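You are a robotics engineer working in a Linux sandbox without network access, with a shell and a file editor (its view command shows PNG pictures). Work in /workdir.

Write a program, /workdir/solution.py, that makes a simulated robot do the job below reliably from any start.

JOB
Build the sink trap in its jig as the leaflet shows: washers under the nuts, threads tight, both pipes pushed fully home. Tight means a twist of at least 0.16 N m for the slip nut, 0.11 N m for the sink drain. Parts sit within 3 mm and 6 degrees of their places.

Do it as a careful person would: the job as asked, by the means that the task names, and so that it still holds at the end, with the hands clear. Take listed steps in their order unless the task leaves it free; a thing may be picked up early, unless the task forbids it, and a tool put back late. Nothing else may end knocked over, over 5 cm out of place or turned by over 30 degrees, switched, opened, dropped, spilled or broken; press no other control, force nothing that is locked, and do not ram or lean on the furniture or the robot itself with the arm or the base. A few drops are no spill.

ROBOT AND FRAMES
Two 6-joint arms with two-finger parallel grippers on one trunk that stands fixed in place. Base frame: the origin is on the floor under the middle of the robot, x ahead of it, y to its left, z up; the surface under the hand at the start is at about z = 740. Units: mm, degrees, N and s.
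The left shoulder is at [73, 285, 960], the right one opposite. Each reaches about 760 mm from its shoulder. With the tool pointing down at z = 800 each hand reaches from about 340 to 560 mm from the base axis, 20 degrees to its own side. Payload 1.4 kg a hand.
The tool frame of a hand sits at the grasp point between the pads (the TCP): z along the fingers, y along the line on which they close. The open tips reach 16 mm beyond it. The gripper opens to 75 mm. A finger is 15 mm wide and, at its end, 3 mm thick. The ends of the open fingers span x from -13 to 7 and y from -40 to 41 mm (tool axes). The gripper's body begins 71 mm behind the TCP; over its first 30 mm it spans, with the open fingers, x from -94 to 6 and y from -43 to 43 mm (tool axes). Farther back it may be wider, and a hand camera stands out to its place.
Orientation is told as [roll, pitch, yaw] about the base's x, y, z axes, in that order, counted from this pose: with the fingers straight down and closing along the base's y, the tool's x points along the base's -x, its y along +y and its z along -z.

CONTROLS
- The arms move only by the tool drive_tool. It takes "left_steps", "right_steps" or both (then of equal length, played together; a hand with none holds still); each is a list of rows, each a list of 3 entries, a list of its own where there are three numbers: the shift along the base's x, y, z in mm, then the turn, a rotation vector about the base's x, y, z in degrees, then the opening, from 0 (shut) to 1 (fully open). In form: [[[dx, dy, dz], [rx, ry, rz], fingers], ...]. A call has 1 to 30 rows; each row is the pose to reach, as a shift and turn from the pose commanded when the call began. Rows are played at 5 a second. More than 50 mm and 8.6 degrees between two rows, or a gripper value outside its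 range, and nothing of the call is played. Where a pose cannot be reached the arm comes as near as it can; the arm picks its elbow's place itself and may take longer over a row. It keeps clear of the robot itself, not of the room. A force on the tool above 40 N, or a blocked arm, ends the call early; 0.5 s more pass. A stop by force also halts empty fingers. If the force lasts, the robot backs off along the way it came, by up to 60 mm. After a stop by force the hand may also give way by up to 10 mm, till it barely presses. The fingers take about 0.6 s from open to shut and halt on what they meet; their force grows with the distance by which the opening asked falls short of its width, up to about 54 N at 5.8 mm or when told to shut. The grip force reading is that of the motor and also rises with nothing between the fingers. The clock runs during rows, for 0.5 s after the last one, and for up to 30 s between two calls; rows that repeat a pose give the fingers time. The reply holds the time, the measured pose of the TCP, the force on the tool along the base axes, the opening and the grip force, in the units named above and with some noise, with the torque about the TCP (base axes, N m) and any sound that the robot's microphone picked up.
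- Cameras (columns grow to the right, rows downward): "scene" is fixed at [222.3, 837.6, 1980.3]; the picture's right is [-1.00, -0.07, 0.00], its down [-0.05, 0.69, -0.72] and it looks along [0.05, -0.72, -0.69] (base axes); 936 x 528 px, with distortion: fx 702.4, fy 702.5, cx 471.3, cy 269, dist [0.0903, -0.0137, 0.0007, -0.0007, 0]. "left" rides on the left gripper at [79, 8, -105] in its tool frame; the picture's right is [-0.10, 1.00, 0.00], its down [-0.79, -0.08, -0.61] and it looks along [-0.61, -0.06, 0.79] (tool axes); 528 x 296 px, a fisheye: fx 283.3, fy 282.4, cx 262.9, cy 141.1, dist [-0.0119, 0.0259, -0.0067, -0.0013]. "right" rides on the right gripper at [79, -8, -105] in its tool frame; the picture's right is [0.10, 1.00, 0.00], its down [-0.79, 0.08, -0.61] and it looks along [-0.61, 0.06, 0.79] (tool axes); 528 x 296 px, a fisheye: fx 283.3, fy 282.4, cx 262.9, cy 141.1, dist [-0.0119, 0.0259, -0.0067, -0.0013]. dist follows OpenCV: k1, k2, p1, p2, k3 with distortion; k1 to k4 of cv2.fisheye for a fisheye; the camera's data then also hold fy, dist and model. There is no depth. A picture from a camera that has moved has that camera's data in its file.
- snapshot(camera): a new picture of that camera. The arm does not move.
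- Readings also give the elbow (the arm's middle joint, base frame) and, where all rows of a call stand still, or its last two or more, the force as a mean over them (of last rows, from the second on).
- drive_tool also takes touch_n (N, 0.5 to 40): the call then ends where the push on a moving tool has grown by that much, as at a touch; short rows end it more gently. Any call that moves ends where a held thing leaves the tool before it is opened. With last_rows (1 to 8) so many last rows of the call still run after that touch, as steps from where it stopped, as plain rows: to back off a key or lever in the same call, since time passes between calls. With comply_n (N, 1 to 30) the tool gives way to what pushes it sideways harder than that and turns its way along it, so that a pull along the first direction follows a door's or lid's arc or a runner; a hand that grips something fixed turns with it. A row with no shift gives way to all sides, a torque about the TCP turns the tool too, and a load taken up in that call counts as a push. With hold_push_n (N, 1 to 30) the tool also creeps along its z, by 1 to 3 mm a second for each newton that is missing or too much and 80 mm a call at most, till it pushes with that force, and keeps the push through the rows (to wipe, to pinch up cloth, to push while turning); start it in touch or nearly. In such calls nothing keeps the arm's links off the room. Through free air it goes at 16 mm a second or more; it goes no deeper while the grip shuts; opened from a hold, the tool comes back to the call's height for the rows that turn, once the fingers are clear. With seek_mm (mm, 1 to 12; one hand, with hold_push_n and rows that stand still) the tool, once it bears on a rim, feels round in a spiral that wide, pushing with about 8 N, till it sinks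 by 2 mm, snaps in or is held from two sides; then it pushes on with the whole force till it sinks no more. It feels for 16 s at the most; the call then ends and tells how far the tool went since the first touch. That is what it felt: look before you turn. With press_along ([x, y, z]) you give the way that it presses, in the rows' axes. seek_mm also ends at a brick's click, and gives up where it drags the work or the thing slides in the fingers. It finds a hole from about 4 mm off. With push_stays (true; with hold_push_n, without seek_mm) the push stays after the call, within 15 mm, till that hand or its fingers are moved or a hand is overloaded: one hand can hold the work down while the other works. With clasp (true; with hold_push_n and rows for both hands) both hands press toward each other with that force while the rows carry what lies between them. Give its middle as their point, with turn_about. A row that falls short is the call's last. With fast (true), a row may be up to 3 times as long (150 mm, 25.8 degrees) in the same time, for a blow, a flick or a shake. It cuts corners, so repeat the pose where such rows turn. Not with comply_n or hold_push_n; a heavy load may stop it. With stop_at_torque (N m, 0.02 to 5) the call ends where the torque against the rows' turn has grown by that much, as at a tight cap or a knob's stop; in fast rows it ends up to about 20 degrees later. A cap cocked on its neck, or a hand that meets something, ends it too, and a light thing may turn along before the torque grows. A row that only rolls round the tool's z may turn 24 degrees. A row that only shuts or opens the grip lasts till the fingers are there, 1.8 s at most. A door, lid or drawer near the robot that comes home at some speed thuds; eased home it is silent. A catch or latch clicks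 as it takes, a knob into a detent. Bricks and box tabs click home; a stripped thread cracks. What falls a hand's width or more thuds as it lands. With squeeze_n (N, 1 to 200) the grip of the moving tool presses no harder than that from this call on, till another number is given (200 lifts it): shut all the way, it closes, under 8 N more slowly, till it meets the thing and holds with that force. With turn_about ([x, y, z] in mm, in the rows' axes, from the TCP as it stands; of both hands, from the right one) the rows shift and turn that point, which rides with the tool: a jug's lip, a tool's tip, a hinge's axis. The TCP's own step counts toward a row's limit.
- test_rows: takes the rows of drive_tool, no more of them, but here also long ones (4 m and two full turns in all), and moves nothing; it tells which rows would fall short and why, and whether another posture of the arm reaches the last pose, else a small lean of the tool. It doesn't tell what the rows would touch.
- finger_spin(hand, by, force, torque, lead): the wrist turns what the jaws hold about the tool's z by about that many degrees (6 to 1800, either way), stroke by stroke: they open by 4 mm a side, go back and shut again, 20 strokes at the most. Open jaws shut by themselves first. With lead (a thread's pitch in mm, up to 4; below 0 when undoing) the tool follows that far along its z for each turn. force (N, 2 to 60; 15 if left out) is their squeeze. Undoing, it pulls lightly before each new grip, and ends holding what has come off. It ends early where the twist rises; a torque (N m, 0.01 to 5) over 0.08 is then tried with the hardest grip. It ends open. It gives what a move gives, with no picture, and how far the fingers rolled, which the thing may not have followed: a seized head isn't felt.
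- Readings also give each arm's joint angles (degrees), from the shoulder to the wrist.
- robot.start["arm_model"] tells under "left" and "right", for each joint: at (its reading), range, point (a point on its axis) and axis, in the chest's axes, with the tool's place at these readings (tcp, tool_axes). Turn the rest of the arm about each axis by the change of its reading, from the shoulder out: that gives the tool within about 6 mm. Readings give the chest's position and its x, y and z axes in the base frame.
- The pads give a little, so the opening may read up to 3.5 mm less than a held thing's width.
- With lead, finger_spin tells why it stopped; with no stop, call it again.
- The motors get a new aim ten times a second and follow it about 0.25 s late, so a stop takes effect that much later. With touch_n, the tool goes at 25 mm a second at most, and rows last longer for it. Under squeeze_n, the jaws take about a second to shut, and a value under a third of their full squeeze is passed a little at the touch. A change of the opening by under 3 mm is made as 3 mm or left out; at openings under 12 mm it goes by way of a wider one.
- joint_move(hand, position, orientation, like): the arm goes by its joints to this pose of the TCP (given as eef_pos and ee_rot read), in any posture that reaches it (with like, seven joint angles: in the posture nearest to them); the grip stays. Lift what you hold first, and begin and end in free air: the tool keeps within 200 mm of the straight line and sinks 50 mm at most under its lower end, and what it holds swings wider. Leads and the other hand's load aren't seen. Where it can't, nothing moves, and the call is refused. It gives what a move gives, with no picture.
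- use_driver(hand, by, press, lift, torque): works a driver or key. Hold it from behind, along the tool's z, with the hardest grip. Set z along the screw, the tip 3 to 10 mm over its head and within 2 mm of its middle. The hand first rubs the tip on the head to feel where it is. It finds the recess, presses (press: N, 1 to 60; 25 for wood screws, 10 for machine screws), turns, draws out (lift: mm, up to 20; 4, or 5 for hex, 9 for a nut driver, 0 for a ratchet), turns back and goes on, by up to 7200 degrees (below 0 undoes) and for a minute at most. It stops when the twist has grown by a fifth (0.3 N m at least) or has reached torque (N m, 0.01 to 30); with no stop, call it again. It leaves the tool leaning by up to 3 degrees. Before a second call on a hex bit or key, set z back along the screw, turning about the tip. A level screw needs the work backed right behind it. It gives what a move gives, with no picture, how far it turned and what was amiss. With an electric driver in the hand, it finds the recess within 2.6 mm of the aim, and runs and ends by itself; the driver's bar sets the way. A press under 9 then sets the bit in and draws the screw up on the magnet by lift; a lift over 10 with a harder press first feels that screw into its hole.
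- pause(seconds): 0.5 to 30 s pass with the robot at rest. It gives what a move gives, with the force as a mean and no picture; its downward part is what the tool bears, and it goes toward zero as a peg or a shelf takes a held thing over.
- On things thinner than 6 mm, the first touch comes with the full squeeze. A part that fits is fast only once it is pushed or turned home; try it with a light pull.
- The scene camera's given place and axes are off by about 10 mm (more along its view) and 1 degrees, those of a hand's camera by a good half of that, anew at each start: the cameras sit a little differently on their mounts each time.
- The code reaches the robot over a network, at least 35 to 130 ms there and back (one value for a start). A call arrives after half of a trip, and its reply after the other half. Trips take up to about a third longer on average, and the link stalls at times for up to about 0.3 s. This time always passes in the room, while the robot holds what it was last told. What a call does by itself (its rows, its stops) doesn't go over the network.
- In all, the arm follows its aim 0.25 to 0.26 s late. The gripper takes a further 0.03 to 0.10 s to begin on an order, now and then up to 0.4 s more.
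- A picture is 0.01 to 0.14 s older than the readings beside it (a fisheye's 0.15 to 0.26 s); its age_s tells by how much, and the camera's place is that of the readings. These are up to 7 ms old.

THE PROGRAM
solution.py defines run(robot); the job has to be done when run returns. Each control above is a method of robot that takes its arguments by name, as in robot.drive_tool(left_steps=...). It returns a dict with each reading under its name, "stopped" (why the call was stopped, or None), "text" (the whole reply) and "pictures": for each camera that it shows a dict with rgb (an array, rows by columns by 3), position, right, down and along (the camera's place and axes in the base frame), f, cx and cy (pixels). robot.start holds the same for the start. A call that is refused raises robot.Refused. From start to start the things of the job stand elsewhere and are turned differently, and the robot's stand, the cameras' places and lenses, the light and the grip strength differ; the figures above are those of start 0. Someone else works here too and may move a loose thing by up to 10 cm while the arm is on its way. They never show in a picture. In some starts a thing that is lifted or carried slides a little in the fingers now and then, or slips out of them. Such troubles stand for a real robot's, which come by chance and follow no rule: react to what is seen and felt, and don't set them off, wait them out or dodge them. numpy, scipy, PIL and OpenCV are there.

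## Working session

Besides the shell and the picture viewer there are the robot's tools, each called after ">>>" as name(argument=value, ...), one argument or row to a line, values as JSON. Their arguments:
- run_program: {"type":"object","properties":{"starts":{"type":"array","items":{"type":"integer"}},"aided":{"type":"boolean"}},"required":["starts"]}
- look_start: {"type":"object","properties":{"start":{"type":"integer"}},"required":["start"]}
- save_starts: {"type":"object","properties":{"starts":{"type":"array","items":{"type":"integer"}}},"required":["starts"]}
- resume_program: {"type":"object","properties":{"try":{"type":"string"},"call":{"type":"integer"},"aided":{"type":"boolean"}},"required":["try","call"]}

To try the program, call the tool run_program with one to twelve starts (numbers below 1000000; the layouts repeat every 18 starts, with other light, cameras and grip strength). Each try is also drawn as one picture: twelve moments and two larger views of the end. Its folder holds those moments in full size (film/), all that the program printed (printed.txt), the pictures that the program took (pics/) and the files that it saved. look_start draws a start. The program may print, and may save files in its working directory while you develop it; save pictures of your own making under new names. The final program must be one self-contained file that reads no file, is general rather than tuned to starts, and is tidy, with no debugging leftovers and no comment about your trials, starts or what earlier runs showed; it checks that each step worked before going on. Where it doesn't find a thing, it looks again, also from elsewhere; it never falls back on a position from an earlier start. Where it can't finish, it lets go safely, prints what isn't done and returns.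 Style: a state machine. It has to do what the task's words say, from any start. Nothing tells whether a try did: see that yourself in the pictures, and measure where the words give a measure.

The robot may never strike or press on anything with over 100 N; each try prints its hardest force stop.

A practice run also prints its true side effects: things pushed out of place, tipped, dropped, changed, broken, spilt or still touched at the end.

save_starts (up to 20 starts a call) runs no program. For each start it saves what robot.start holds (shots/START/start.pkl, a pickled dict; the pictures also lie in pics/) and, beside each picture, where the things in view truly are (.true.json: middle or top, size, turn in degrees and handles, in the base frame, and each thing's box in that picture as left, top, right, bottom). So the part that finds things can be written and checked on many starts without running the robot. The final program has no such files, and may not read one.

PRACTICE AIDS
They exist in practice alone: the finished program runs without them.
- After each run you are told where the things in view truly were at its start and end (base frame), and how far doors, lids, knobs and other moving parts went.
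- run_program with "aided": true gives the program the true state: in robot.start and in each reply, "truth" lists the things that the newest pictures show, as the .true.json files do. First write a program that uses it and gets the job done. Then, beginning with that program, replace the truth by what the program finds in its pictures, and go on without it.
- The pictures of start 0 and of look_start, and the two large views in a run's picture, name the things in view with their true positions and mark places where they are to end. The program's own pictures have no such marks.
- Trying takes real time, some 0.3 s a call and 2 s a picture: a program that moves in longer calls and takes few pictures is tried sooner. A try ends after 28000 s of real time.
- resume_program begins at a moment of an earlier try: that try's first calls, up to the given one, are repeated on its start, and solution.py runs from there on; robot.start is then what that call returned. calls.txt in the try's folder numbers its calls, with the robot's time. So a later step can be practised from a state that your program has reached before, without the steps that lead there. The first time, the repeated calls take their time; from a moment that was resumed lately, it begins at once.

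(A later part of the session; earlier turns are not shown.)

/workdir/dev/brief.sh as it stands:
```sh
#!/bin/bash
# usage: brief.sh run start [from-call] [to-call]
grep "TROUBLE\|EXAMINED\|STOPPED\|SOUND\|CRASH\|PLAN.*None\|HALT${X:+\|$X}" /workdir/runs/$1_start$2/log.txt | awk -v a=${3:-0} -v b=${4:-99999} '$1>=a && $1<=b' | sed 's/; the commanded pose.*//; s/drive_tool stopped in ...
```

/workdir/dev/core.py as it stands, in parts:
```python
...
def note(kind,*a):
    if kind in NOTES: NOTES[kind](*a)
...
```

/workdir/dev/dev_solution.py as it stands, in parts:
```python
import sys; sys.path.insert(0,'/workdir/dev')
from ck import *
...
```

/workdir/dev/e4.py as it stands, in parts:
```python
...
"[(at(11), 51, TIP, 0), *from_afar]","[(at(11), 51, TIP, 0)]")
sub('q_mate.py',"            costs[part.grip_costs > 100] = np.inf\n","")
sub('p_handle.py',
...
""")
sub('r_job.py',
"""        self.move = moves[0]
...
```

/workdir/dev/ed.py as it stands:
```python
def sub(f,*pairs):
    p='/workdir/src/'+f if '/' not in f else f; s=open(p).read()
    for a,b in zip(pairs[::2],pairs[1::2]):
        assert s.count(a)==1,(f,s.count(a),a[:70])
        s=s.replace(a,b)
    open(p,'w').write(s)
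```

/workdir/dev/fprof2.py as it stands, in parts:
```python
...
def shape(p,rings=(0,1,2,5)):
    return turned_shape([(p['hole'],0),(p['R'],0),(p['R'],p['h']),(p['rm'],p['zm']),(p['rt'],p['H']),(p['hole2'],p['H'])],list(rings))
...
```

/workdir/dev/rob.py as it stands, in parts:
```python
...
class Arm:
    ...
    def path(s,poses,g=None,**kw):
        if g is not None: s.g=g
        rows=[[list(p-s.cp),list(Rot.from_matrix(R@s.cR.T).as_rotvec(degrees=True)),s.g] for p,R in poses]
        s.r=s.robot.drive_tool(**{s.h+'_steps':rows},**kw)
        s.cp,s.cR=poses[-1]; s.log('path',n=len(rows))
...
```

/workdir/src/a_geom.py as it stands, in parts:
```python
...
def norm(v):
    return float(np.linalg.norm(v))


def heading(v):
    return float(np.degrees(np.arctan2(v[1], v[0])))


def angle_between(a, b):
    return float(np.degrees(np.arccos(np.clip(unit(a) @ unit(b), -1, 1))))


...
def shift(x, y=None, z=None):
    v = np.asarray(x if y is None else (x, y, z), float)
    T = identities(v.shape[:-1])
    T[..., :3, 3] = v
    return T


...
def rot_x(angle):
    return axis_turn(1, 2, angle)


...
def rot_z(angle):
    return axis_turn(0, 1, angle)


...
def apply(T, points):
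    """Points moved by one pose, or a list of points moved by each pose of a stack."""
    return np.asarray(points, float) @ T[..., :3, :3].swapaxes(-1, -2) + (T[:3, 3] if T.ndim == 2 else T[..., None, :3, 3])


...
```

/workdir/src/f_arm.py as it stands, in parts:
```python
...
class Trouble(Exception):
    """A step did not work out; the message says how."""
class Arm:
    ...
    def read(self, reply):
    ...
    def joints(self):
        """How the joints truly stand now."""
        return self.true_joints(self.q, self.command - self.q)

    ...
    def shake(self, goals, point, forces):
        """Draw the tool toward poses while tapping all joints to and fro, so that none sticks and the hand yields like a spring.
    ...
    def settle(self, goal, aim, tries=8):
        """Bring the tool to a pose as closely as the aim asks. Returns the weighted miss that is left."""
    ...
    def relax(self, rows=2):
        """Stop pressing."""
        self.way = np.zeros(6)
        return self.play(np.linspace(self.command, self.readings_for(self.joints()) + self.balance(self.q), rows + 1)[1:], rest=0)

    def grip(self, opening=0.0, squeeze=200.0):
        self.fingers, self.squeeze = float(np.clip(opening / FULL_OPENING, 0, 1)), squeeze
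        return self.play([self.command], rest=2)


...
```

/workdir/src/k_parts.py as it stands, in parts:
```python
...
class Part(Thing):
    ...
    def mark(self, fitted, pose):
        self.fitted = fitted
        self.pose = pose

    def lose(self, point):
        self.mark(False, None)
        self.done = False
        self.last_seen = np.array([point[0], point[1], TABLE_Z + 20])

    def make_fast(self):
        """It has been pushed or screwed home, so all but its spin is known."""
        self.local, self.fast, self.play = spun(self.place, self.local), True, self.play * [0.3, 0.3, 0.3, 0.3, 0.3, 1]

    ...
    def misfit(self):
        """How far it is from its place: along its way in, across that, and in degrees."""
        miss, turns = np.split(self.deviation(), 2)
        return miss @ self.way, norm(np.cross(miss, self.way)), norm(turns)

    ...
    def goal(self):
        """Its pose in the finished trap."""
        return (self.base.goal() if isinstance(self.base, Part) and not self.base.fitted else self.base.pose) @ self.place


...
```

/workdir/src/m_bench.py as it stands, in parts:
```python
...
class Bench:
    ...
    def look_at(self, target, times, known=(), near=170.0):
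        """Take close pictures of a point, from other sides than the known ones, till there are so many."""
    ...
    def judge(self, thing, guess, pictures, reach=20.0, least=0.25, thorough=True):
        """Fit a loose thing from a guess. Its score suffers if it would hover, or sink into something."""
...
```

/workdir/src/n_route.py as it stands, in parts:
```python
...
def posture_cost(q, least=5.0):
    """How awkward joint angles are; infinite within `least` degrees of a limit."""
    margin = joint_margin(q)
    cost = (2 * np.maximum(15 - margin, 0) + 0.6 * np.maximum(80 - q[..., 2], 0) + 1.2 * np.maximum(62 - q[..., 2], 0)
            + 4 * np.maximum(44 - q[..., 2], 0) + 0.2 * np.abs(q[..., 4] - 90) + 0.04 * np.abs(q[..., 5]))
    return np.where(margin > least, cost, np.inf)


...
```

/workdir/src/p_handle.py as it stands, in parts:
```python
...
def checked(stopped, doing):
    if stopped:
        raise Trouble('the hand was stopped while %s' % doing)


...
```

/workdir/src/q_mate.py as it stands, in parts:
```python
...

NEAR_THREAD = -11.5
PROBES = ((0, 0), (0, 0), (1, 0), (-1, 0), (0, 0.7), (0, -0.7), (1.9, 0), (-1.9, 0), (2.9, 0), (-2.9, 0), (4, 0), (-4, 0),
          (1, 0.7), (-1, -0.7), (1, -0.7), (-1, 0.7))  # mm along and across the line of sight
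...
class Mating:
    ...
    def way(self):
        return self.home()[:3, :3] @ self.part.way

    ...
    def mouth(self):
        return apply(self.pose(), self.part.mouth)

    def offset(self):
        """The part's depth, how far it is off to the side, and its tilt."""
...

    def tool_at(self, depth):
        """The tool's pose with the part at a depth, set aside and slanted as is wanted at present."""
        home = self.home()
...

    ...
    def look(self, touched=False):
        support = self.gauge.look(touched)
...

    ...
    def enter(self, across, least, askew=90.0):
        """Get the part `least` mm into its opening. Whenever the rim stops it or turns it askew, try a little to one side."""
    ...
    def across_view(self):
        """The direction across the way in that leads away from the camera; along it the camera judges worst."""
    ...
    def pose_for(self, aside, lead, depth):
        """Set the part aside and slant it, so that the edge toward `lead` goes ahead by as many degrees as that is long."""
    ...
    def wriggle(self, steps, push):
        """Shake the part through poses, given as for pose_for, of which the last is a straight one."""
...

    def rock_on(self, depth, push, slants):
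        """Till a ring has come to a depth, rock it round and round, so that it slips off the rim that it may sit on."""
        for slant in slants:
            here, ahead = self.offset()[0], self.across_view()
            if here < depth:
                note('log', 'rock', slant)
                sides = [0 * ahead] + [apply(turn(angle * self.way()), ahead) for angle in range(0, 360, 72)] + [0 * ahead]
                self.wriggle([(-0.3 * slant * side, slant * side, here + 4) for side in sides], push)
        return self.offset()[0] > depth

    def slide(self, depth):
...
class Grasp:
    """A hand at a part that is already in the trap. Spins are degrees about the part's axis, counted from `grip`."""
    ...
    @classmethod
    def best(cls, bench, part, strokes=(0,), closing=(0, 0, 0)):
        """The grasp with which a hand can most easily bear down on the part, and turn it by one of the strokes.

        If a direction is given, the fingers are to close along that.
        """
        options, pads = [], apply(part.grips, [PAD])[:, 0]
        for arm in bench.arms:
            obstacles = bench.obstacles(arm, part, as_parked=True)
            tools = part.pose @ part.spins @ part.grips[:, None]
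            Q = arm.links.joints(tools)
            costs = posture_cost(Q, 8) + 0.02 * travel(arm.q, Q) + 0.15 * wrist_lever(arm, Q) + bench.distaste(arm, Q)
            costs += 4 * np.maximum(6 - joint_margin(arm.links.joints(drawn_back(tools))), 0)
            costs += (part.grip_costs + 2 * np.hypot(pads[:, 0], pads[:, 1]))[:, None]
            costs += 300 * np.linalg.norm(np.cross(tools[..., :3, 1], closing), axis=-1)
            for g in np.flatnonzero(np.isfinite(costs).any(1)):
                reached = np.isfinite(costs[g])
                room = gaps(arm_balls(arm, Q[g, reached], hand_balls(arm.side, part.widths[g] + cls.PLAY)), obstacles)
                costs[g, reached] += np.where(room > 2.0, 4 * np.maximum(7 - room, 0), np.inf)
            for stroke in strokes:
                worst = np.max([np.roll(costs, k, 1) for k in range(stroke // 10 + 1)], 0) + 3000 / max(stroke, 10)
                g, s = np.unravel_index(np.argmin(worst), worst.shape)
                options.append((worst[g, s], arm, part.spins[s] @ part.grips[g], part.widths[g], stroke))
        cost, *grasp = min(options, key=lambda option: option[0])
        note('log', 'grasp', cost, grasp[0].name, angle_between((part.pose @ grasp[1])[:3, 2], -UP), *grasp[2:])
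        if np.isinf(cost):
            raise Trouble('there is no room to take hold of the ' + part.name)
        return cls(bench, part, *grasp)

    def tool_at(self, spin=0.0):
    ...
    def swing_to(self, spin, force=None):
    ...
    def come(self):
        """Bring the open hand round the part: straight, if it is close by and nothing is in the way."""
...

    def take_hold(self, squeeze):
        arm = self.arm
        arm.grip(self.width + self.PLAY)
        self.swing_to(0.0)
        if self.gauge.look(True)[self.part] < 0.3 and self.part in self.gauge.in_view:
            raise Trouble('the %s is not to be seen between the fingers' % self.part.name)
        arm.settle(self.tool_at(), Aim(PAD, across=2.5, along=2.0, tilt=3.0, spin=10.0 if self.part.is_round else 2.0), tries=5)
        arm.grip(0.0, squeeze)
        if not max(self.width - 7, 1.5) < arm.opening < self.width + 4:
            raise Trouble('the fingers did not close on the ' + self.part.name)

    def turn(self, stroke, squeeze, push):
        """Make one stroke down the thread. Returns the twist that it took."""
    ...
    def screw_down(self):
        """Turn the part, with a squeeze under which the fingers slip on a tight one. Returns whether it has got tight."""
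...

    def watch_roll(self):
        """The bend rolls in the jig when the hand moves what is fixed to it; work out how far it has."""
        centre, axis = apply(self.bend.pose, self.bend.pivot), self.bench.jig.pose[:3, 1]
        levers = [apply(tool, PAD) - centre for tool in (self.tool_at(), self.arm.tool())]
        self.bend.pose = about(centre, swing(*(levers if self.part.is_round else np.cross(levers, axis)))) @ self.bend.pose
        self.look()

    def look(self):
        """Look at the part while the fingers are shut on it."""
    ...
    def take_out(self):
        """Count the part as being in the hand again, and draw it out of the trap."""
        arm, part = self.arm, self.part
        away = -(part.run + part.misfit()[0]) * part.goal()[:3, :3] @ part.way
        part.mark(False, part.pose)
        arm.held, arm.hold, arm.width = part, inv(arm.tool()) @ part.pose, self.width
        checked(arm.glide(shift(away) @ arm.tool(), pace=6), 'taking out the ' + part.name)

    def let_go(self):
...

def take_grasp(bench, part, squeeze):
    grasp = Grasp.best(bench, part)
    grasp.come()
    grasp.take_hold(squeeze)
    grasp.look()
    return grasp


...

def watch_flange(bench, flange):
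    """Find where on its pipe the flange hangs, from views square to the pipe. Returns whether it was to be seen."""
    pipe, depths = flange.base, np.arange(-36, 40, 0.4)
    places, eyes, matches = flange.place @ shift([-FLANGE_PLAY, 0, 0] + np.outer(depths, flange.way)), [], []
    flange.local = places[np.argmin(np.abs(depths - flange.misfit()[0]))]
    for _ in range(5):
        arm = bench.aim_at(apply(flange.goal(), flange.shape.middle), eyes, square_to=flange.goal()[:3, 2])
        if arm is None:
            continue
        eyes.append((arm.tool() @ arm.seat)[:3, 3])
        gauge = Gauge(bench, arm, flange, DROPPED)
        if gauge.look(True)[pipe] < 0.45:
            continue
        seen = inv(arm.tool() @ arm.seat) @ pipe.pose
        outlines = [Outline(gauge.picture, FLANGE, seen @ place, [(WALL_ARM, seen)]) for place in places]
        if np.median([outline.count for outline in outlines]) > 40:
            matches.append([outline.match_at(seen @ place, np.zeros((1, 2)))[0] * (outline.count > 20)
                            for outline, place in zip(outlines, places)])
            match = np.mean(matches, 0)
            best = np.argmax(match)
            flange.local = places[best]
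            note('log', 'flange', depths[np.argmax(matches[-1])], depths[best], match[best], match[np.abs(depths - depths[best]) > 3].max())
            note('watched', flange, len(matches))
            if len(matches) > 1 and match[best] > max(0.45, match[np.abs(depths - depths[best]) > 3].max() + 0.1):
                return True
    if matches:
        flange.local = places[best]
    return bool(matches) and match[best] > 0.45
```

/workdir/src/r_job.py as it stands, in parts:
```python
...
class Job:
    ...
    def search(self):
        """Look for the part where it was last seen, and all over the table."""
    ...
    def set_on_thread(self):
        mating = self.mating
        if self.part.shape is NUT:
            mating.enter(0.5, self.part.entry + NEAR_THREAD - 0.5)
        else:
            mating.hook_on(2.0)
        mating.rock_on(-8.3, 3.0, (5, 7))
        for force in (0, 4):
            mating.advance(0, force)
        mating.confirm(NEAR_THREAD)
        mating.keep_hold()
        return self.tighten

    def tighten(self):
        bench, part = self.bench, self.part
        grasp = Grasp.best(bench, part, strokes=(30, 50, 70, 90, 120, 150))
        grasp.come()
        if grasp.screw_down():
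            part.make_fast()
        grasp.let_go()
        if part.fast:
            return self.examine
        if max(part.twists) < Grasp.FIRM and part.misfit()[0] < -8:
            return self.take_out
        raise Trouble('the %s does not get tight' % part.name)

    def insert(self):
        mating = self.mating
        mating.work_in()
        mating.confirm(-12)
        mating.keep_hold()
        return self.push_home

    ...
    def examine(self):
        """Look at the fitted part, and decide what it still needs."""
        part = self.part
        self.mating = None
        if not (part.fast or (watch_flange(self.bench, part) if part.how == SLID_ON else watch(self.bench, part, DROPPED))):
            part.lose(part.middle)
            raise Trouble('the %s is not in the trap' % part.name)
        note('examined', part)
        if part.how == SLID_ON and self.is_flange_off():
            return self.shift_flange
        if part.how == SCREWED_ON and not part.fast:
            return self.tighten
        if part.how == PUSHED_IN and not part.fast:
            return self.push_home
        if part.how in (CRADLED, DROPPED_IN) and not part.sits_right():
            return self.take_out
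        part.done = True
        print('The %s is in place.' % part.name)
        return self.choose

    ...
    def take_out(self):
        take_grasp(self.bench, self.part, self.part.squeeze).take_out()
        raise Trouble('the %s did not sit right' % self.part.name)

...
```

```bash
cd /workdir; cat src/i_find.py; sed -n 1,400p src/c_vision.py | grep -n "def \|^class " 
```

```text
# ---------------------------------------------------------------- finding things

TABLE_END, TABLE_FRONT = 594.0, 336.0  # how far the table reaches from the jig: to either side, and toward the robot


class Thing:
    """Something on the table. tilts are the turns about its x in which it can come to rest, the usual one first."""

    def __init__(self, name, shape, colour=CHROME, tilts=(0,), is_round=True, pose=None):
        self.name, self.shape, self.colour, self.tilts, self.is_round, self.pose = name, shape, colour, tilts, is_round, pose

    @property
    def middle(self):
        return apply(self.pose, self.shape.middle)

    @property
    def is_soft(self):
        return self.colour in (BLUE, RED)

    def resting(self, tilt):
        """Its pose when it rests with this tilt, its middle over the origin."""
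        T = rot_x(tilt) @ shift(-self.shape.middle)
        return shift(0, 0, -apply(T, self.shape.surface(1.5))[:, 2].min()) @ T

    def distance(self, P):
        return self.shape.distance(apply(inv(self.pose), P))


def evidence(picture, colour):
    """For each pixel, how much it speaks for (up to 1) or against (down to -1) a thing of this colour."""
    votes = np.array([-1, -1, -1, -1, -1, -1, 0], np.float32)
    votes[NEUTRAL] = 0 if colour == BLUE else -1
    votes[NEUTRAL if colour in (WHITE, CHROME) else colour] = 1
    if colour == WHITE:  # white bleeds into its darker surroundings
        return cv2.erode(votes[picture.kind], np.ones((3, 3), np.uint8))
    return votes[picture.kind]


def stencil(xy, cell, half, sure=slice(None)):
    """Weights on a square grid that add up to 1 over the sure points and to -1 over a band round all of them."""
    def covered(points):
        mask = np.zeros((2 * half + 1, 2 * half + 1), np.uint8)
        i = np.clip(np.round(points / cell).astype(int) + half, 0, 2 * half)
        mask[i[:, 1], i[:, 0]] = 1
        return cv2.morphologyEx(mask, cv2.MORPH_CLOSE, np.ones((3, 3), np.uint8))

    whole, band = covered(xy), cv2.getStructuringElement(cv2.MORPH_ELLIPSE, (7, 7))
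    outside, inside = cv2.dilate(whole, band) - whole, covered(xy[sure]) * (1 - 0.6 * cv2.erode(whole, band))
    return (inside / inside.sum() - outside / outside.sum()).astype(np.float32)


def seen_from_above(P):
    """Which of a surface's points are uppermost."""
    cells = np.round((P[:, :2] - P[:, :2].min(0)) / 2.5).astype(int)
    top = np.full(cells.max(0) + 1, -np.inf)
    np.maximum.at(top, tuple(cells.T), P[:, 2])
    return P[:, 2] > top[tuple(cells.T)] - 2


def shine(picture, shape, T):
    """How much lighter than the table the lighter parts of a thing are; this tells white plastic from chrome."""
    P = shape.surface(3.0)
    uv = picture.project(apply(T, P[~shape.hides(P, inv(T)[:3, 3])]))
    uv, green = uv[picture.shows(uv)], picture.rgb[..., 1] + np.float32(4)
    if len(uv) < 10 or not np.any(picture.kind == TABLE):
        return 0.55
    return float(np.log(np.percentile(sample(green, uv[None]), 80) / np.median(green[picture.kind == TABLE])))


class TopView:
    """Where the pictures show a colour, seen from above on one level."""
    CELL = 3.0

    def __init__(self, pictures, colour, jig, height, depth):
        self.turn = rot_z(heading(jig[:3, 0]))
        self.points = apply(jig, plane_grid(np.arange(-TABLE_END, TABLE_END, self.CELL), np.arange(-TABLE_FRONT, depth, self.CELL), height))
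        votes, weights = 0.0, 1e-3
        for picture in pictures:
            uv, ray = picture.pixels(self.points), self.points - picture.pose[:3, 3]
            trust = np.array([1, 1, 1, 0.1, 1, 1, 0], np.float32)[picture.kind]
            weight = sample(trust, uv) * (1e5 * ray[..., 2] / np.linalg.norm(ray, axis=-1) ** 3) ** 2
            votes, weights = votes + weight * sample(evidence(picture, colour), uv), weights + weight
        self.map = (votes / weights).astype(np.float32)

    def erase(self, thing, margin):
        near = np.linalg.norm(self.points - thing.middle, axis=-1) < thing.shape.radius + margin
        self.map[near] = np.where(thing.distance(self.points[near]) < margin, -1, self.map[near])

    def best_places(self, weights_at, yaws, count, apart):
        """The best (score, pose) pairs for a pattern whose weights are given for each yaw."""
        scores = np.array([cv2.filter2D(self.map, -1, weights_at(yaw), borderType=cv2.BORDER_REPLICATE) for yaw in yaws])
        best, places = scores.max(0), []
        for _ in range(count):
            i = np.unravel_index(np.argmax(best), best.shape)
            places.append((best[i] / 2, shift(*self.points[i][:2], TABLE_Z) @ self.turn @ rot_z(yaws[np.argmax(scores[:, i[0], i[1]])])))
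            best[np.linalg.norm(self.points - self.points[i], axis=-1) < apart] = -2
        return places

    def places_for(self, thing, tilt, count):
        rest = thing.resting(tilt)
        P, half = apply(rest, thing.shape.surface(1.5)), int(thing.shape.radius / self.CELL) + 4
        lopsided = not thing.is_round or tilt % 180
        yaws = np.arange(0, 360, 6 if thing.shape.radius > 40 else 30) if lopsided else [0]
        places = self.best_places(lambda yaw: stencil(apply(rot_z(yaw), P)[:, :2], self.CELL, half), yaws, count, 30)
        return [T @ rest for score, T in places if score > 0.12]


def find_leaflet(pictures, jig):
    """The pose of the leaflet's lower edge."""
    view = TopView(pictures, NEUTRAL, jig, 0, 380)
    grid = view.CELL * plane_grid(np.arange(-85, 86), np.arange(-55, 56), 0)

    def weights_at(yaw):
        x, y, _ = np.moveaxis(apply(rot_z(-yaw), grid), -1, 0)
        inside = (np.abs(x) < 220) & (y > 0) & (y < 40)
        outside = (np.abs(x) < 240) & (np.abs(y) < 30) & ~inside
        return (inside / inside.sum() - outside / outside.sum()).astype(np.float32)

    score, pose = view.best_places(weights_at, np.arange(-30, 31, 2), 1, 0)[0]
    return pose if score > 0.5 else None


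def in_camera(picture, things):
    return [(thing.shape, inv(picture.pose) @ thing.pose) for thing in things]


def silhouette_match(picture, thing, T, others, reach):
    """Slide a thing's silhouette, at pose T in the camera's frame, by up to `reach` mm onto its colour.

    Returns the match (up to 1), the share of the silhouette that could be judged, and the pose.
    """
    cell = np.clip(thing.shape.radius / 35, 1.0, 2.5)
    middle = apply(T, thing.shape.middle)
    facing, depth = swing(UP, middle), norm(middle)
    half, play = int(1.15 * thing.shape.radius / cell) + 4, int(reach / cell)
    P = apply(inv(facing) @ T, thing.shape.surface(1.5))
    mirrors_no_table = seen_from_above(apply(picture.pose @ facing, P)) if thing.colour == CHROME else slice(None)
    weights = stencil(P[:, :2] / P[:, 2:] * depth, cell, half, mirrors_no_table)
    line = cell * np.arange(-half - play, half + play + 1)
    grid = apply(facing, plane_grid(line, line, depth))
    patch = sample(evidence(picture, thing.colour), picture.project(grid))
    known = sample((picture.kind != UNKNOWN).astype(np.float32), picture.project(grid))
    for shape, U in others:
        hidden = shape.hides(apply(inv(U), grid[::3, ::3].reshape(-1, 3) * (1 - 25 / depth)), inv(U)[:3, 3])
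        known[np.kron(hidden.reshape(grid[::3, ::3].shape[:2]), np.ones((3, 3), bool))[:len(line), :len(line)]] = 0
    scores = cv2.matchTemplate(patch * known, weights, cv2.TM_CCORR)
    judged = cv2.matchTemplate(known, np.abs(weights), cv2.TM_CCORR)
    away = np.linalg.norm(plane_grid(*[np.arange(-play, play + 1)] * 2, 0), axis=-1) / max(play, 1)
    i, j = np.unravel_index(np.argmax(scores / (judged + 0.5) - 0.1 * away ** 2), scores.shape)
    return scores[i, j] / (judged[i, j] + 0.05), judged[i, j] / 2, swing(middle, grid[half + i, half + j]) @ T


def locate(thing, guess, pictures, others, reach=20.0, least=0.0, chance=None):
    """Fit a thing, starting from a guess of its pose, in the pictures that show it best. Returns a score and its pose.

    With a source of chance, a poor fit is followed by wider searches.
    """
    shape, middle = thing.shape, apply(guess, thing.shape.middle)
    others = [other for other in others if norm(other.middle - middle) < other.shape.radius + shape.radius + 90]
    skin = apply(guess, shape.surface(8.0))
    worth = {p: np.mean(p.shows(p.pixels(skin))) ** 2 * 300 / max(norm(p.pose[:3, 3] - middle), 150) for p in pictures}
    views = []
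    for p in sorted(pictures, key=worth.get, reverse=True)[:5]:
        if worth[p] > 0.1 * max(worth.values()) > 0:
            match, judged, T = silhouette_match(p, thing, inv(p.pose) @ guess, in_camera(p, others), reach)
            views.append((judged * worth[p] + 1e-6, match, p, p.pose @ T))
    views = sorted(views, key=lambda view: -view[0])[:3]
    if not views:
        return 0.0, guess
    weights, matches, pictures, poses = zip(*[view for view in views if view[0] > 0.2 * views[0][0]])
    match = np.average(matches, weights=weights)
    if match < least:
        return 0.0, guess

    rays = [unit(apply(T, shape.middle) - p.pose[:3, 3]) for p, T in zip(pictures, poses)]
    across = [np.eye(3) - np.outer(ray, ray) for ray in rays]
    prior = np.diag([0.01, 0.01, 0.15])
    centre = np.linalg.solve(prior + sum(across), prior @ middle + sum(A @ p.pose[:3, 3] for A, p in zip(across, pictures)))
    start = shift(centre - middle) @ guess
    slips = [turn_vector(swing(centre - p.pose[:3, 3], ray))@p.pose[:3, :3] for p, ray in zip(pictures, rays)]

    def pose_of(x):
        return about(centre, nudge(x)) @ start

    def poses_of(x):
        return [turn(slip) @ inv(p.pose) @ pose_of(x) for p, slip in zip(pictures, x[6:].reshape(-1, 3))]

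    def outlines_at(x):
        return [Outline(p, shape, T, in_camera(p, others)) for p, T in zip(pictures, poses_of(x))]

    def attempt(x, first_stages):
        for stages in (first_stages, (3, 2)):
            outlines = outlines_at(x)
            x, _ = fit(poses_of, outlines, spread, stages, x)
        return np.average([outline.support(T) for outline, T in zip(outlines, poses_of(x))], weights=weights), x

    first, spread = np.append(np.zeros(6), slips), np.array([10, 10, 4, 3, 3, 8] + [0.5, 0.5, 0.2] * len(pictures))
    support, x = attempt(first, (6, 4))
    for share in (0.4, 0.7, 0.5) if chance else ():
        if support < 0.85:
            found = sought(poses_of, outlines_at(first)[:1], np.diag((share * spread) ** 2), first, chance)
            support, x = max((support, x), attempt(found, (3,)), key=lambda one: one[0])
    match = np.average([silhouette_match(p, thing, T, in_camera(p, others), 2)[0] for p, T in zip(pictures, poses_of(x))], weights=weights)
    light = np.average([shine(p, shape, T) for p, T in zip(pictures, poses_of(x))], weights=weights)
    doubt = {WHITE: 0.6 - light, CHROME: light - 0.5}.get(thing.colour, 0.0)
    return (match + support) / 2 - 0.5 * max(doubt, 0.0), pose_of(x)


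def thread_vote(picture, T, others):
    """Above zero if the tailpiece, at pose T in the camera's frame, shows its thread at its upper end.

    The thread breaks the streaks of light that run along the smooth tube.
    """
    eye = inv(T)[:3, 3]
    around = np.radians(heading(eye)) + np.arcsin(np.linspace(-0.75, 0.75, 21))[:, None]
    light = np.log(picture.rgb.astype(np.float32).mean(2) + 25)
    breaks = []
    for heights in (85 - np.arange(6, 22, 0.5), np.arange(6, 22, 0.5)):
        P = apply(T, np.stack(np.broadcast_arrays(16 * np.cos(around), 16 * np.sin(around), heights), -1))
        uv = picture.project(P)
        seen = picture.shows(uv)
        for shape, U in others:
            seen &= ~shape.hides(apply(inv(U), P.reshape(-1, 3)), inv(U)[:3, 3]).reshape(seen.shape)
        strips = sample(light, uv)[seen.all(1)]
        if len(strips) < 10:
            return 0.0
        steps = np.sqrt(np.abs(strips[:, 4:] - strips[:, :-4]) + 0.004).mean(0) ** 2
        breaks.append(steps[4:15].max() / (steps[19:].mean() + 0.02))
    return float(np.log(breaks[0] / breaks[1]))
5:class Picture:
8:    def __init__(self, data):
22:    def project(self, X):
38:    def pixels(self, P):
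41:    def rays(self, uv):
49:    def on_level(self, uv, z):
53:    def shows(self, uv):
57:    def paint(self, image, corners, value):
63:    def gradients(self):
73:    def ridges(self):
86:    def close_to(self, hue):
89:    def edge_strength(self, uv, normal):
97:def plane_grid(xs, ys, z):
102:def sample(image, uv):
107:class Outline:
111:    def __init__(self, picture, shape, T, others=(), spacing=3.0, mask=True):
130:    def projected(self, T):
135:    def match_at(self, T, offsets):
144:    def search(self, T, doubt, chance):
163:    def seek(self, T, reach):
182:    def errors(self, T, scale):
190:    def equations(self, T, scale):
201:    def support(self, T):
210:def linearised(poses_of, x):
216:def sought(poses_of, outlines, doubt, x, chance):
226:def fit(poses_of, outlines, spread, stages, x=None):
250:def pixel_offsets(radius, step):
256:def slid(outline, T, radius, count=1):
```

```bash
cd /workdir; python - <<'E'
import re
s=open('src/m_bench.py').read()
for n in ('judge','look_at','aim_at','due','screens','obstacles','look'):
    m=re.search(r'    def %s\(.*?(?=\n    def |\Z)'%n,s,re.S); print(m.group(0))
E
grep -n "^WASHER" -A3 src/g_models.py; grep -n "^BEND" -A8 src/g_models.py; grep -n "^NUT" -A4 src/g_models.py; cat dev/ck.py; W=130 bash dev/brief.sh 073 174 330 480 2>/dev/null | head -60
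```

```text
    def judge(self, thing, guess, pictures, reach=20.0, least=0.25, thorough=True):
        """Fit a loose thing from a guess. Its score suffers if it would hover, or sink into something."""
        others = self.things(self.leaflet, thing)
        score, pose = locate(thing, guess, pictures, [other for other in others if other is not self.pegs], reach, least,
                             self.chance if thorough else None)
        skin = apply(pose, thing.shape.surface(3.0))
        gap = gaps(np.hstack([skin, 0 * skin[:, :1]]), others)
        return score - 0.015 * max(abs(gap) - 5, 0), pose

    def look_at(self, target, times, known=(), near=170.0):
        """Take close pictures of a point, from other sides than the known ones, till there are so many."""
        taken = []
        for _ in range(times - len(known)):
            arm = self.aim_at(target, [picture.pose[:3, 3] for picture in [*known, *taken]], near)
            if arm:
                taken.append(self.look(arm))
        return taken

    def aim_at(self, target, seen=(), near=170.0, square_to=(0, 0, 0)):
        """Bring a camera close to a point, away from the camera places `seen`. Returns its arm, or None."""
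        options = []
        for arm in self.arms:
            Q, ranges = viewpoints(arm, target, near, near + 280, 8, self.chance)
            sides = unit((arm.links.tool(Q) @ arm.seat)[:, :3, 3] - target)
            costs = ranges + 0.1 * travel(arm.q, Q) + 150 * np.maximum(0.6 - sides[:, 2], 0) + 300 * np.abs(sides @ square_to)
            for eye in seen:
                costs += 500 * np.maximum(0.55 - np.linalg.norm(sides - unit(eye - target), axis=1), 0)
            options.append(self.best_view(arm, Q, costs, target) if arm.held is None else (np.inf, arm, None))
        _, arm, q = min(options, key=lambda option: option[0])
        if q is None:
            return None
        self.park(arm.other)
        self.go(arm, q)
        return arm

    def due(self):
        """The first part of the leaflet that is not done."""
        return next((part for part in self.parts if not part.done), None)

    def screens(self, arm, *without):
        """What may hide things from an arm's camera."""
        other, camera = arm.other, (arm.tool() @ arm.seat)[:3, 3]
        hand = moved_balls(other.tool(), hand_balls(other.side, other.opening)) + [0, 0, 0, 3.0]
        things = self.things(self.leaflet, self.pegs, *without) + [ball_thing(hand)]
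        return [thing for thing in things if norm(thing.middle - camera) < thing.shape.radius + 260]

    def obstacles(self, arm, *without, as_parked=False):
        """What an arm has to keep clear of; as_parked takes the other arm to be out of the way if its hand is empty."""
        other = arm.other
        if as_parked and other.held is None:
            return self.things(*without) + [TRUNK] + self.parked_arm(other)
        return self.things(*without) + [TRUNK] + ball_things(arm_balls(other, other.joints(), tool_balls(other)))

    @functools.lru_cache(maxsize=None)
    def look(self, arm):
        picture = arm.look()
        self.label(picture)
        return picture

56:WASHER = turned_shape([(16.5, 0), (18.1, 0), (19, 9.8), (16.5, 9.8)], [0, 1, 2, 3], BLUE)
57-GASKET = turned_shape([(10.6, 0), (13, 0), (13, 7.3), (16, 7.3), (16, 9.8), (10.6, 9.8)], [0, 1, 3, 4, 5], RED)
58-STRAINER = turned_shape([(0, 0), (16.5, 0), (16.5, 12), (21, 12), (21, 13.5), (3, 13.5), (3, 21), (6.3, 21), (6.3, 31.5),
59-                         (4.3, 33.5), (0, 33.5)], [1, 4, 7, 9])
48:BEND = Shape([(Elbow(40, 17.5, 180), shift(0, 0, 57.5) @ rot_x(-90)), (bend_leg(72.5), shift(-40, 0, 57.5)),
49-              (bend_leg(52.5), shift(40, 0, 57.5))], (0, 0, 70), 90)
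50-WALL_ARM = Shape([(pipe(45), shift(0, 0, 45) @ rot_x(180)), (Elbow(30, 16, 90), shift(30, 0, 45) @ rot_x(90) @ rot_z(90)),
51-                  (pipe(125), shift(30, 0, 75) @ rot_y(90))], (70, 0, 50), 105)
52-TAILPIECE = turned_shape([(14, 0), (16, 0), (16, 73.5), (16, 85), (14, 85)], [0, 1, 2, 3, 4])
53-NUT = turned_shape([(22, 0), (25.5, 0), (25.5, 18), (24.5, 20), (16.85, 20), (16.85, 16.6), (22, 16.6)], [0, 1, 3, 4, 5])
54-DRAIN = turned_shape([(16.5, 0), (20, 0), (20, 37), (29, 37), (29, 39), (18, 39), (16.5, 36.5)], [0, 1, 3, 4, 5])
55-FLANGE = turned_shape([(17.6, 0), (29, 0), (29, 8.8), (25.5, 13), (21.5, 16), (17.6, 16)], [0, 1, 2, 5])
56-WASHER = turned_shape([(16.5, 0), (18.1, 0), (19, 9.8), (16.5, 9.8)], [0, 1, 2, 3], BLUE)
53:NUT = turned_shape([(22, 0), (25.5, 0), (25.5, 18), (24.5, 20), (16.85, 20), (16.85, 16.6), (22, 16.6)], [0, 1, 3, 4, 5])
54-DRAIN = turned_shape([(16.5, 0), (20, 0), (20, 37), (29, 37), (29, 39), (18, 39), (16.5, 36.5)], [0, 1, 3, 4, 5])
55-FLANGE = turned_shape([(17.6, 0), (29, 0), (29, 8.8), (25.5, 13), (21.5, 16), (17.6, 16)], [0, 1, 2, 5])
56-WASHER = turned_shape([(16.5, 0), (18.1, 0), (19, 9.8), (16.5, 9.8)], [0, 1, 2, 3], BLUE)
57-GASKET = turned_shape([(10.6, 0), (13, 0), (13, 7.3), (16, 7.3), (16, 9.8), (10.6, 9.8)], [0, 1, 3, 4, 5], RED)
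from core import *
import io,sys,core,traceback
SH={k:v for k,v in globals().items() if isinstance(v,Shape)}
class P(pickle.Pickler):
    def persistent_id(s,o):
        if o is s.robot: return 'robot'
        if isinstance(o,Shape): return next((k for k,v in SH.items() if v is o),None)
class Gone: pass
class U(pickle.Unpickler):
    def find_class(s,m,n):
        try: return super().find_class(m,n)
        except AttributeError: return Gone
    def persistent_load(s,k): return s.robot if k=='robot' else SH[k]
def save(o,robot,name):
    with open(name,'wb') as f: p=P(f); p.robot=robot; p.dump(o)
def restore(name,robot=None):
    with open(name,'rb') as f: u=U(f); u.robot=robot; return u.load()
class Proxy:
    def __init__(s,robot,n=0): s.r,s.n,s.start,s.Refused,s.last,s.truth=robot,n,robot.start,robot.Refused,robot.start,None
    def __getattr__(s,k):
        def f(**a):
            s.n+=1; r=getattr(s.r,k)(**a)
            if k!='snapshot': s.last=r
            if r.get('truth'): s.truth=r['truth']
            if r.get('stopped'): log('STOPPED',k,r['stopped'])
            for key in r:
                if 'out of reach' in key: log('REACH',key,r[key])
                if 'sound' in key.lower() or 'heard' in key.lower(): log('SOUND',key,r[key])
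            return r
        return f
R=[None]
def log(*a):
    with open('log.txt','a') as f: print('%d'%(R[0].n if R[0] else 0),*[round(float(x),2) if isinstance(x,(float,np.floating)) else x for x in a],file=f)
def desc(m):
    if m.kind=='pass': return 'pass>%s z%d'%(m.arm.name[0],apply(m.grip,PAD)[2])
    return '%s %s z%d t%d j3=%d o%d'%(m.kind,m.arm.name[0],apply(m.grip,PAD)[2],angle_between(m.tool[:3,2],-UP),m.arm.links.joints(m.tool)[2],m.opening-m.width)+' above'*bool(m.from_above)
def n_gauge(g,pic,outs,poses,x):
    log('#gauge',g.arm.name[0],' '.join('%s %.2f/%d'%(t.name.split()[-1],s,o.count) for (t,s),o in zip(g.support.items(),outs)),'drift',x[:6].round(1),*[w for t,v in zip(g.doubts,x[6:].reshape(-1,6)) for w in (t.name.split()[-1],v.round(1))])
    os.makedirs('g',exist_ok=True); c=copy.copy(pic); c.arm=None
    with open('g/%d.pkl'%(R[0].n if R[0] else 0),'wb') as f: pickle.dump((c,[(t.name,T) for t,T in zip(g.support,poses)]),f)
    cv2.imwrite('g/%d.jpg'%(R[0].n if R[0] else 0),draw(pic,list(zip(outs,poses)),3,box=((263,120),300,230))[...,::-1])
def n_spotted(p,s,T,pic):
    log('  spotted',p.name,s,difference(p.pose@shift(p.shape.middle),T@shift(p.shape.middle)).round(1))
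    os.makedirs('g',exist_ok=True); c=copy.copy(pic); c.arm=None; U=inv(pic.pose)@T
    with open('g/%d.pkl'%R[0].n,'wb') as f: pickle.dump((c,[('before',inv(pic.pose)@p.pose),(p.name,U)]),f)
    cv2.imwrite('g/%d.jpg'%R[0].n,draw(pic,[(Outline(pic,p.shape,U),U)],3,box=((263,120),300,230))[...,::-1])
NOTES.update(gauge=n_gauge,reached=lambda a,left,d:log('  reached',left,d.round(1)),closed=lambda a,w:log('  closed',a.opening,w,R[0].last[a.name+'_grip_force']),
    spotted=n_spotted,plan=lambda p,ms:log('PLAN',p.name,' | '.join(map(desc,ms)) if ms else None),log=log)
def checkpoint(job,state):
    keep=job.bench.pictures; job.bench.pictures=keep if state=='take_stock' else []
    save((job,state),R[0],'ck_%d_%s.pkl'%(R[0].n,state)); job.bench.pictures=keep
def begin(robot,ck=None):
    """ck: (try, call)"""
    if ck is None or 'time' not in robot.start or robot.start['time']==0:
        R[0]=Proxy(robot); job=Job(R[0]); return job,job.survey
    R[0]=Proxy(robot,ck[1]); f=sorted(glob.glob('/workdir/runs/%s*/ck_%d_*.pkl'%ck),key=os.path.getmtime)[-1 if len(ck)<3 else ck[2]]
    job,state=restore(f,R[0]); refresh(job,robot); return job,getattr(job,state,None)
def machine(job,state,until=lambda job,state:False):
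    while state:
        checkpoint(job,state.__name__); log('STATE',state.__name__,job.part.name if job.part else '','t=%.0f cpu=%.0f'%(R[0].last.get('time',0),time.process_time()))
        if until(job,state.__name__): return state
        try: state=state()
        except Trouble as e: log('TROUBLE',e); return None
        except Exception: log('CRASH',traceback.format_exc(-3)); return None

def refresh(job,robot):
    """bring a checkpoint up to the present code"""
    b=job.bench; new=Job(Proxy(robot)); nb=new.bench
    for o,n in [(job,new),(b,nb)]+list(zip(b.arms,nb.arms)):
        for k,v in n.__dict__.items(): o.__dict__.setdefault(k,v)
    for o in b.parts:
        if 'pose' in o.__dict__: o.local=o.__dict__.pop('pose'); o.was=o.fitted; o.fitted=False
    for o in b.parts:
        if o.__dict__.pop('was',False): o.mark(True,o.local)
    m=dict(zip([nb.jig]+nb.parts,[b.jig]+b.parts))
    for o,n in zip(b.parts,nb.parts):
        for k,v in n.__dict__.items():
            if k not in ('pose','local','fitted') and not (k in KEEP and k in o.__dict__): o.__dict__[k]=m.get(v,v) if isinstance(v,Thing) else v
KEEP=('base','done','fast','last_seen','play')
def n_lag(a,slid):
    with open('lag.txt','a') as f: print(a.side,a.held.weight if a.held else -1,*a.q.round(2),*(a.way*slid),*(a.command-a.q).round(2),file=f)
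NOTES.update(lag=n_lag)
def n_mate(m,what):
    a=m.arm; log('  ',what,'depth %.1f side %.1f tilt %.1f'%m.offset(),'F',a.force.round(0),'roll %.1f'%m.bench.parts[0].deviation()[4])
NOTES.update(mate=n_mate,path=lambda a,p,room,slope:slope<.15 and log('  path',a.name,len(p),room,slope))
def fit_state(part):
    return as_nudge(inv(likeness(part,part.goal(),part.pose))@part.pose).round(1)

def wrench(a,point,way=0.):
    """force and torque that the tool exerts, from the leads"""
    J=a.links.jacobian(a.joints(),point); A=np.hstack([np.degrees(J[:3].T)/1000,J[3:].T])
    return np.linalg.solve(A,STIFFNESS*(a.command-a.q-a.balance(a.q)-way*a.band(a.q)))

def tru(part):
    """true centre, yaw, tilt of the nearest thing of this name; and the believed one"""
    key=part.name.split()[-1]; c=[t for t in (R[0].truth or []) if t['name'].split()[-1]==key]
    if not c: return 'unseen'
    ref=apply(part.goal(),part.shape.middle) if isinstance(part,Part) else part.middle
    t=min(c,key=lambda t:norm(np.array(t['centre'])-ref)); return '%s %s y%d t%d'%(key,' '.join('%d'%x for x in t['centre']),t['yaw'],t['tilt'])
def lead_read(a):
    r=R[0].last; J=a.links.jacobian(a.q,a.links.tool(a.q)[:3,3])
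    return -(np.degrees(np.array(r[a.name+'_contact_force'])@J[:3])/1000+np.array(r[a.name+'_torque'])@J[3:])/STIFFNESS

NOTES.update(released=lambda m,s:log('  released',s,fit_state(m.part),tru(m.part)))
def auto(robot,run):
    """the checkpoint of that run whose time is the robot's"""
    t=robot.start.get('time',0); best=None
    for d in glob.glob('/workdir/runs/%s*'%run):
        if not os.path.exists(d+'/calls.txt') or os.path.abspath(d)==os.getcwd(): continue
        for l in open(d+'/calls.txt'):
            w=l.split()
            if len(w)>2 and w[0].isdigit() and abs(float(w[1])-t)<.3 and glob.glob('%s/ck_%s_*'%(d,w[0])): best=(os.path.basename(d),int(w[0]))
    return best

class Halt(BaseException): pass
UNTIL=[None]
def n_state(job,state):
    name=state.__name__; checkpoint(job,name)
    log('STATE',name,job.part.name if job.part else '','t=%.0f cpu=%.0f'%(R[0].last.get('time',0),time.process_time()))
    if UNTIL[0] and UNTIL[0](job,name): raise Halt
def n_stock(b):
    log('STOCK',' '.join('%s:%s'%(p.name.split()[-1][:5],'?' if p.pose is None else '%d,%d,%d/%d'%(*p.middle,angle_between(p.pose[:3,2],UP))) for p in [b.board]+b.parts if not getattr(p,'fitted',0)))
NOTES.update(state=n_state,stock=n_stock,watched=lambda p,n:log('#watched',n,fit_state(p)),
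    examined=lambda p:log('EXAMINED',p.name,'%.1f %.1f %.1f'%p.misfit(),'bend',fit_state(p.base if 0 else next(q for q in [p,getattr(p,'base',0),getattr(p.base,'base',0),getattr(getattr(p.base,'base',0),'base',0)] if q.name=='trap bend')),tru(p)))
def drive(robot,ck=None,until=None,state=None,prepare=None):
    job,first=begin(robot,ck); UNTIL[0]=until
    if prepare: prepare(job)
    try: job.run(getattr(job,state) if state else first)
    except Halt: log('HALT')
    except Exception: log('CRASH',traceback.format_exc(-4))
    return job
Arm.force=property(lambda a:np.array(R[0].last[a.name+'_contact_force'],float))
470 EX nut 0.3 0.1 0.2 nut 509 19 878 y94 t4
```

```bash
cd /workdir/src && cat > /tmp/e1.py <<'E'
import sys; sys.path.insert(0,'/workdir/dev')
from ed import sub
sub('q_mate.py',
'''    def rock_on(self, depth, push, slants):
        """Till a ring has come to a depth, rock it round and round, so that it slips off the rim that it may sit on."""
        for slant in slants:
            here, ahead = self.offset()[0], self.across_view()
            if here < depth:
                note('log', 'rock', slant)
                sides = [0 * ahead] + [apply(turn(angle * self.way()), ahead) for angle in range(0, 360, 72)] + [0 * ahead]
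                self.wriggle([(-0.3 * slant * side, slant * side, here + 4) for side in sides], push)
        return self.offset()[0] > depth
''',
'''    def all_round(self):
        """Directions all round the way in, with none at the beginning and the end."""
        return np.pad([apply(turn(angle * self.way()), self.across_view()) for angle in range(0, 360, 72)], ((1, 1), (0, 0)))

    def rub_on(self, depth, pushes):
        """Till a ring has come to a depth, rub it round on the rim. Held straight, it takes a thread without jolting the trap."""
        for push in pushes:
            here, forces = self.offset()[0], 2.5 * self.all_round() + push * self.way()
            if here < depth:
                note('log', 'rub', push)
                goals = [self.pose_for(np.zeros(3), np.zeros(3), here + 4)] * len(forces)
                checked(self.arm.shake(goals, self.mouth(), forces), 'fitting the ' + self.part.name)
                self.look(True)

    def rock_on(self, depth, push, slants):
        """Till a ring has come to a depth, rock it round and round, so that it slips off the rim that it may sit on."""
        for slant in slants:
            here = self.offset()[0]
            if here < depth:
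                note('log', 'rock', slant)
                self.wriggle([(-0.3 * slant * side, slant * side, here + 4) for side in self.all_round()], push)
        return self.offset()[0] > depth
''',
'''    def best(cls, bench, part, strokes=(0,), closing=(0, 0, 0)):
        """The grasp with which a hand can most easily bear down on the part, and turn it by one of the strokes.

        If a direction is given, the fingers are to close along that.
        """
''',
'''    def best(cls, bench, part, strokes=(0,), closing=(0, 0, 0), to_put_back=False):
        """The grasp with which a hand can most easily bear down on the part, and turn it by one of the strokes.

        If a direction is given, the fingers are to close along that.
        """
''',
'''            costs += 300 * np.linalg.norm(np.cross(tools[..., :3, 1], closing), axis=-1)
''',
'''            costs += 300 * np.linalg.norm(np.cross(tools[..., :3, 1], closing), axis=-1)
            if to_put_back:
                costs += np.minimum(posture_cost(arm.links.joints(part.goal() @ part.spins @ part.grips[:, None])).min(1), 500)[:, None]
''',
'''    def take_hold(self, squeeze):
        arm = self.arm
        arm.grip(self.width + self.PLAY)
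        self.swing_to(0.0)
''',
'''    def take_hold(self, squeeze, spin=0.0):
        arm = self.arm
        arm.grip(self.width + self.PLAY)
        self.swing_to(spin)
''',
'''        arm.settle(self.tool_at(), Aim(PAD, across=2.5, along=2.0, tilt=3.0, spin=10.0''',
'''        arm.settle(self.tool_at(spin), Aim(PAD, across=2.5, along=2.0, tilt=3.0, spin=10.0''',
'''    def watch_roll(self):
''',
'''    def screw_off(self):
        """Undo all strokes that were made, and one more. The fingers stay shut on the part."""
        for _ in range(len(self.part.twists) + 1):
            self.take_hold(35.0, -self.stroke)
            self.swing_to(0.0)
            self.arm.relax()
            note('log', 'undone', self.part.misfit()[0])
        self.look()

    def watch_roll(self):
''',
'''        part.mark(False, part.pose)
        arm.held, arm.hold''',
'''        part.mark(False, part.pose)
        part.twists = []
        arm.held, arm.hold''',
'''def take_grasp(bench, part, squeeze):
    grasp = Grasp.best(bench, part)
''',
'''def take_grasp(bench, part, squeeze, to_put_back=False):
    grasp = Grasp.best(bench, part, to_put_back=to_put_back)
''',
'''def watch_flange(bench, flange):
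''',
'''def find_askew(bench, part):
    """Look for a part that may stand on edge in its place. Returns whether it was found there."""
    place = apply(part.goal(), part.shape.middle)
    pictures = bench.look_at(place, 3)
    guesses = [shift(place + 5 * UP) @ rot_z(yaw) @ rot_x(tilt) @ shift(-part.shape.middle)
               for tilt in range(30, 151, 20) for yaw in range(0, 360, 30)]
    fits = [bench.judge(part, guess, pictures, 12.0, 0.4, thorough=False) for guess in guesses]
    fits = [bench.judge(part, pose, pictures, 5.0) for _, pose in sorted(fits, key=lambda one: -one[0])[:6]]
    score, pose = max(fits, key=lambda one: one[0])
    note('log', 'askew', [(round(s, 2), int(angle_between(T[:3, 2], UP)), int(heading(T[:3, 2]))) for s, T in fits])
    if score > 0.6:
        part.pose = pose
    return score > 0.6


def watch_flange(bench, flange):
''')
sub('r_job.py',
'''            mating.enter(0.5, self.part.entry + NEAR_THREAD - 0.5)
''',
'''            mating.enter(0.5, self.part.entry + NEAR_THREAD - 0.5)
            mating.rub_on(-8.3, (1.5, 3.0))
''',
'''        if grasp.screw_down():
            part.make_fast()
        grasp.let_go()
        if part.fast:
            return self.examine
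''',
'''        if grasp.screw_down():
            if part.misfit()[0] < JAMMED:
                return self.take_off
            part.make_fast()
        grasp.let_go()
        if part.fast:
            for other in bench.parts:  # a seal that still lies open may have been jolted out of its seat
                if other.seal and other.seal.done and not other.fitted:
                    other.seal.done = False
            return self.examine
''',
'''    def insert(self):
''',
'''    def take_off(self):
        """The part has jammed on its way down the thread, so something is wrong with its seal."""
        part = self.part
        grasp = Grasp.best(self.bench, part, STROKES)
        grasp.come()
        grasp.screw_off()
        grasp.take_out()
        part.seal.done = False
        raise Trouble('the %s has jammed' % part.name)

    def insert(self):
''',
'''        grasp = Grasp.best(bench, part, strokes=(30, 50, 70, 90, 120, 150))
''','''        grasp = Grasp.best(bench, part, STROKES)
''',
'''            part.lose(part.middle)
            raise Trouble('the %s is not in the trap' % part.name)
''',
'''            if part.is_soft and find_askew(self.bench, part):
                return self.take_out
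            part.lose(part.middle)
            raise Trouble('the %s is not in the trap' % part.name)
''',
'''        take_grasp(self.bench, self.part, self.part.squeeze).take_out()
''',
'''        take_grasp(self.bench, self.part, self.part.squeeze, to_put_back=self.part.misfit()[2] > 30).take_out()
''')
sub('q_mate.py','''NEAR_THREAD = -11.5
''','''NEAR_THREAD, JAMMED = -11.5, -4.5  # depths: at which a thread may catch, and short of which a part that no longer turns is not home
STROKES = (30, 50, 70, 90, 120, 150)  # degrees
''')
E
python /tmp/e1.py; cd ..; ls runs/073_start174/ck_* | sed 's/.*ck_//' | sort -n | sed -n 14,40p | tr '\n' ' '; grep -n "def posture_cost" -A10 src/*.py; cat dev/core.py | head -30; cat dev/dev_solution.py
```

```text
203_handle.pkl 203_plan.pkl 223_bring.pkl 223_plan.pkl 226_drop_in.pkl 258_examine.pkl 262_choose.pkl 262_handle.pkl 262_plan.pkl 277_bring.pkl 277_plan.pkl 280_drop_in.pkl 316_examine.pkl 320_choose.pkl 320_handle.pkl 320_plan.pkl 345_bring.pkl 345_plan.pkl 349_set_on_thread.pkl 376_tighten.pkl 470_choose.pkl 470_examine.pkl 470_handle.pkl 470_plan.pkl 485_bring.pkl 485_plan.pkl 489_set_on_thread.pkl src/n_route.py:18:def posture_cost(q, least=5.0):
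src/n_route.py-19-    """How awkward joint angles are; infinite within `least` degrees of a limit."""
src/n_route.py-20-    margin = joint_margin(q)
src/n_route.py-21-    cost = (2 * np.maximum(15 - margin, 0) + 0.6 * np.maximum(80 - q[..., 2], 0) + 1.2 * np.maximum(62 - q[..., 2], 0)
src/n_route.py-22-            + 4 * np.maximum(44 - q[..., 2], 0) + 0.2 * np.abs(q[..., 4] - 90) + 0.04 * np.abs(q[..., 5]))
src/n_route.py-23-    return np.where(margin > least, cost, np.inf)
src/n_route.py-24-
src/n_route.py-25-
src/n_route.py-26-def drawn_back(tool, distance=BACK_OFF):
src/n_route.py-27-    return tool @ shift(np.multiply.outer(distance, -UP))
src/n_route.py-28-
import glob,os,pickle,json,time
for _f in sorted(glob.glob('/workdir/src/*.py')): exec(compile(open(_f).read(),_f,'exec'))
from lib import grid,show,zoom
np.set_printoptions(precision=2,suppress=True,linewidth=200)
def draw(pic,items,k=2,gain=1.,box=None,flip=True):
    """items: (outline, T) or (uv array, colour)"""
    im=cv2.resize(pic.rgb,None,fx=k,fy=k,interpolation=cv2.INTER_CUBIC)
    im=(255*np.clip(im/255.*gain,0,1)**.75).astype(np.uint8)
    for it in items:
        if isinstance(it[0],Outline):
            o,T=it
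            if o.count<8: continue
            o.seek(T,2); e,w=o.errors(T,1.5); pts=zip(o.uv,[(0,255,0) if g else (255,0,0) for g in (abs(e)<1.2)&(w>.1)])
        else: pts=[(u,it[1]) for u in it[0]]
        for u,c in pts: cv2.circle(im,tuple(int(round(((a+.5)*k-.5)*16)) for a in u),14 if k>2 else 10,c,-1,cv2.LINE_AA,4)
    if box is not None:
        (cx,cy),w,h=box; x0=int(np.clip(cx-w/2,0,pic.width-w)); y0=int(np.clip(cy-h/2,0,pic.height-h)); im=im[y0*k:(y0+h)*k,x0*k:(x0+w)*k]
    return np.ascontiguousarray(im[::-1,::-1]) if flip and pic.fisheye else im
from scipy.spatial import cKDTree
def refine_dims(make,D,views,free,its=4,prior=(20,20,20,5,5,5),reach=2.5,sd=2.,others=None,spacing=2.):
    """views: list of [pic,T]; T updated in place"""
    for it in range(its):
        sh=make(**D); sh2=[make(**{**D,k:D[k]+.1}) for k in free]
        H=np.eye(len(free))/sd**2; g=np.zeros(len(free)); sup=[]; es=[]
        for v in views:
            p,U=v[:2]; ot=v[2] if len(v)>2 else ()
            o=Outline(p,sh,U,ot,spacing=spacing)
            if o.count<10: continue
            x,_=fit(lambda x:[U@nudge(x)],[o],prior,(reach,2)); U=v[1]=U@nudge(x)
            o=Outline(p,sh,U,ot,spacing=spacing); sup.append(o.support(U)); o.seek(U,reach); e,w=o.errors(U,reach*.4); es.append(e[w>.3])
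import sys; sys.path.insert(0,'/workdir/dev')
from ck import *
def run(robot): drive(robot,until=lambda j,s:R[0].last.get('time',0)>4600)
```

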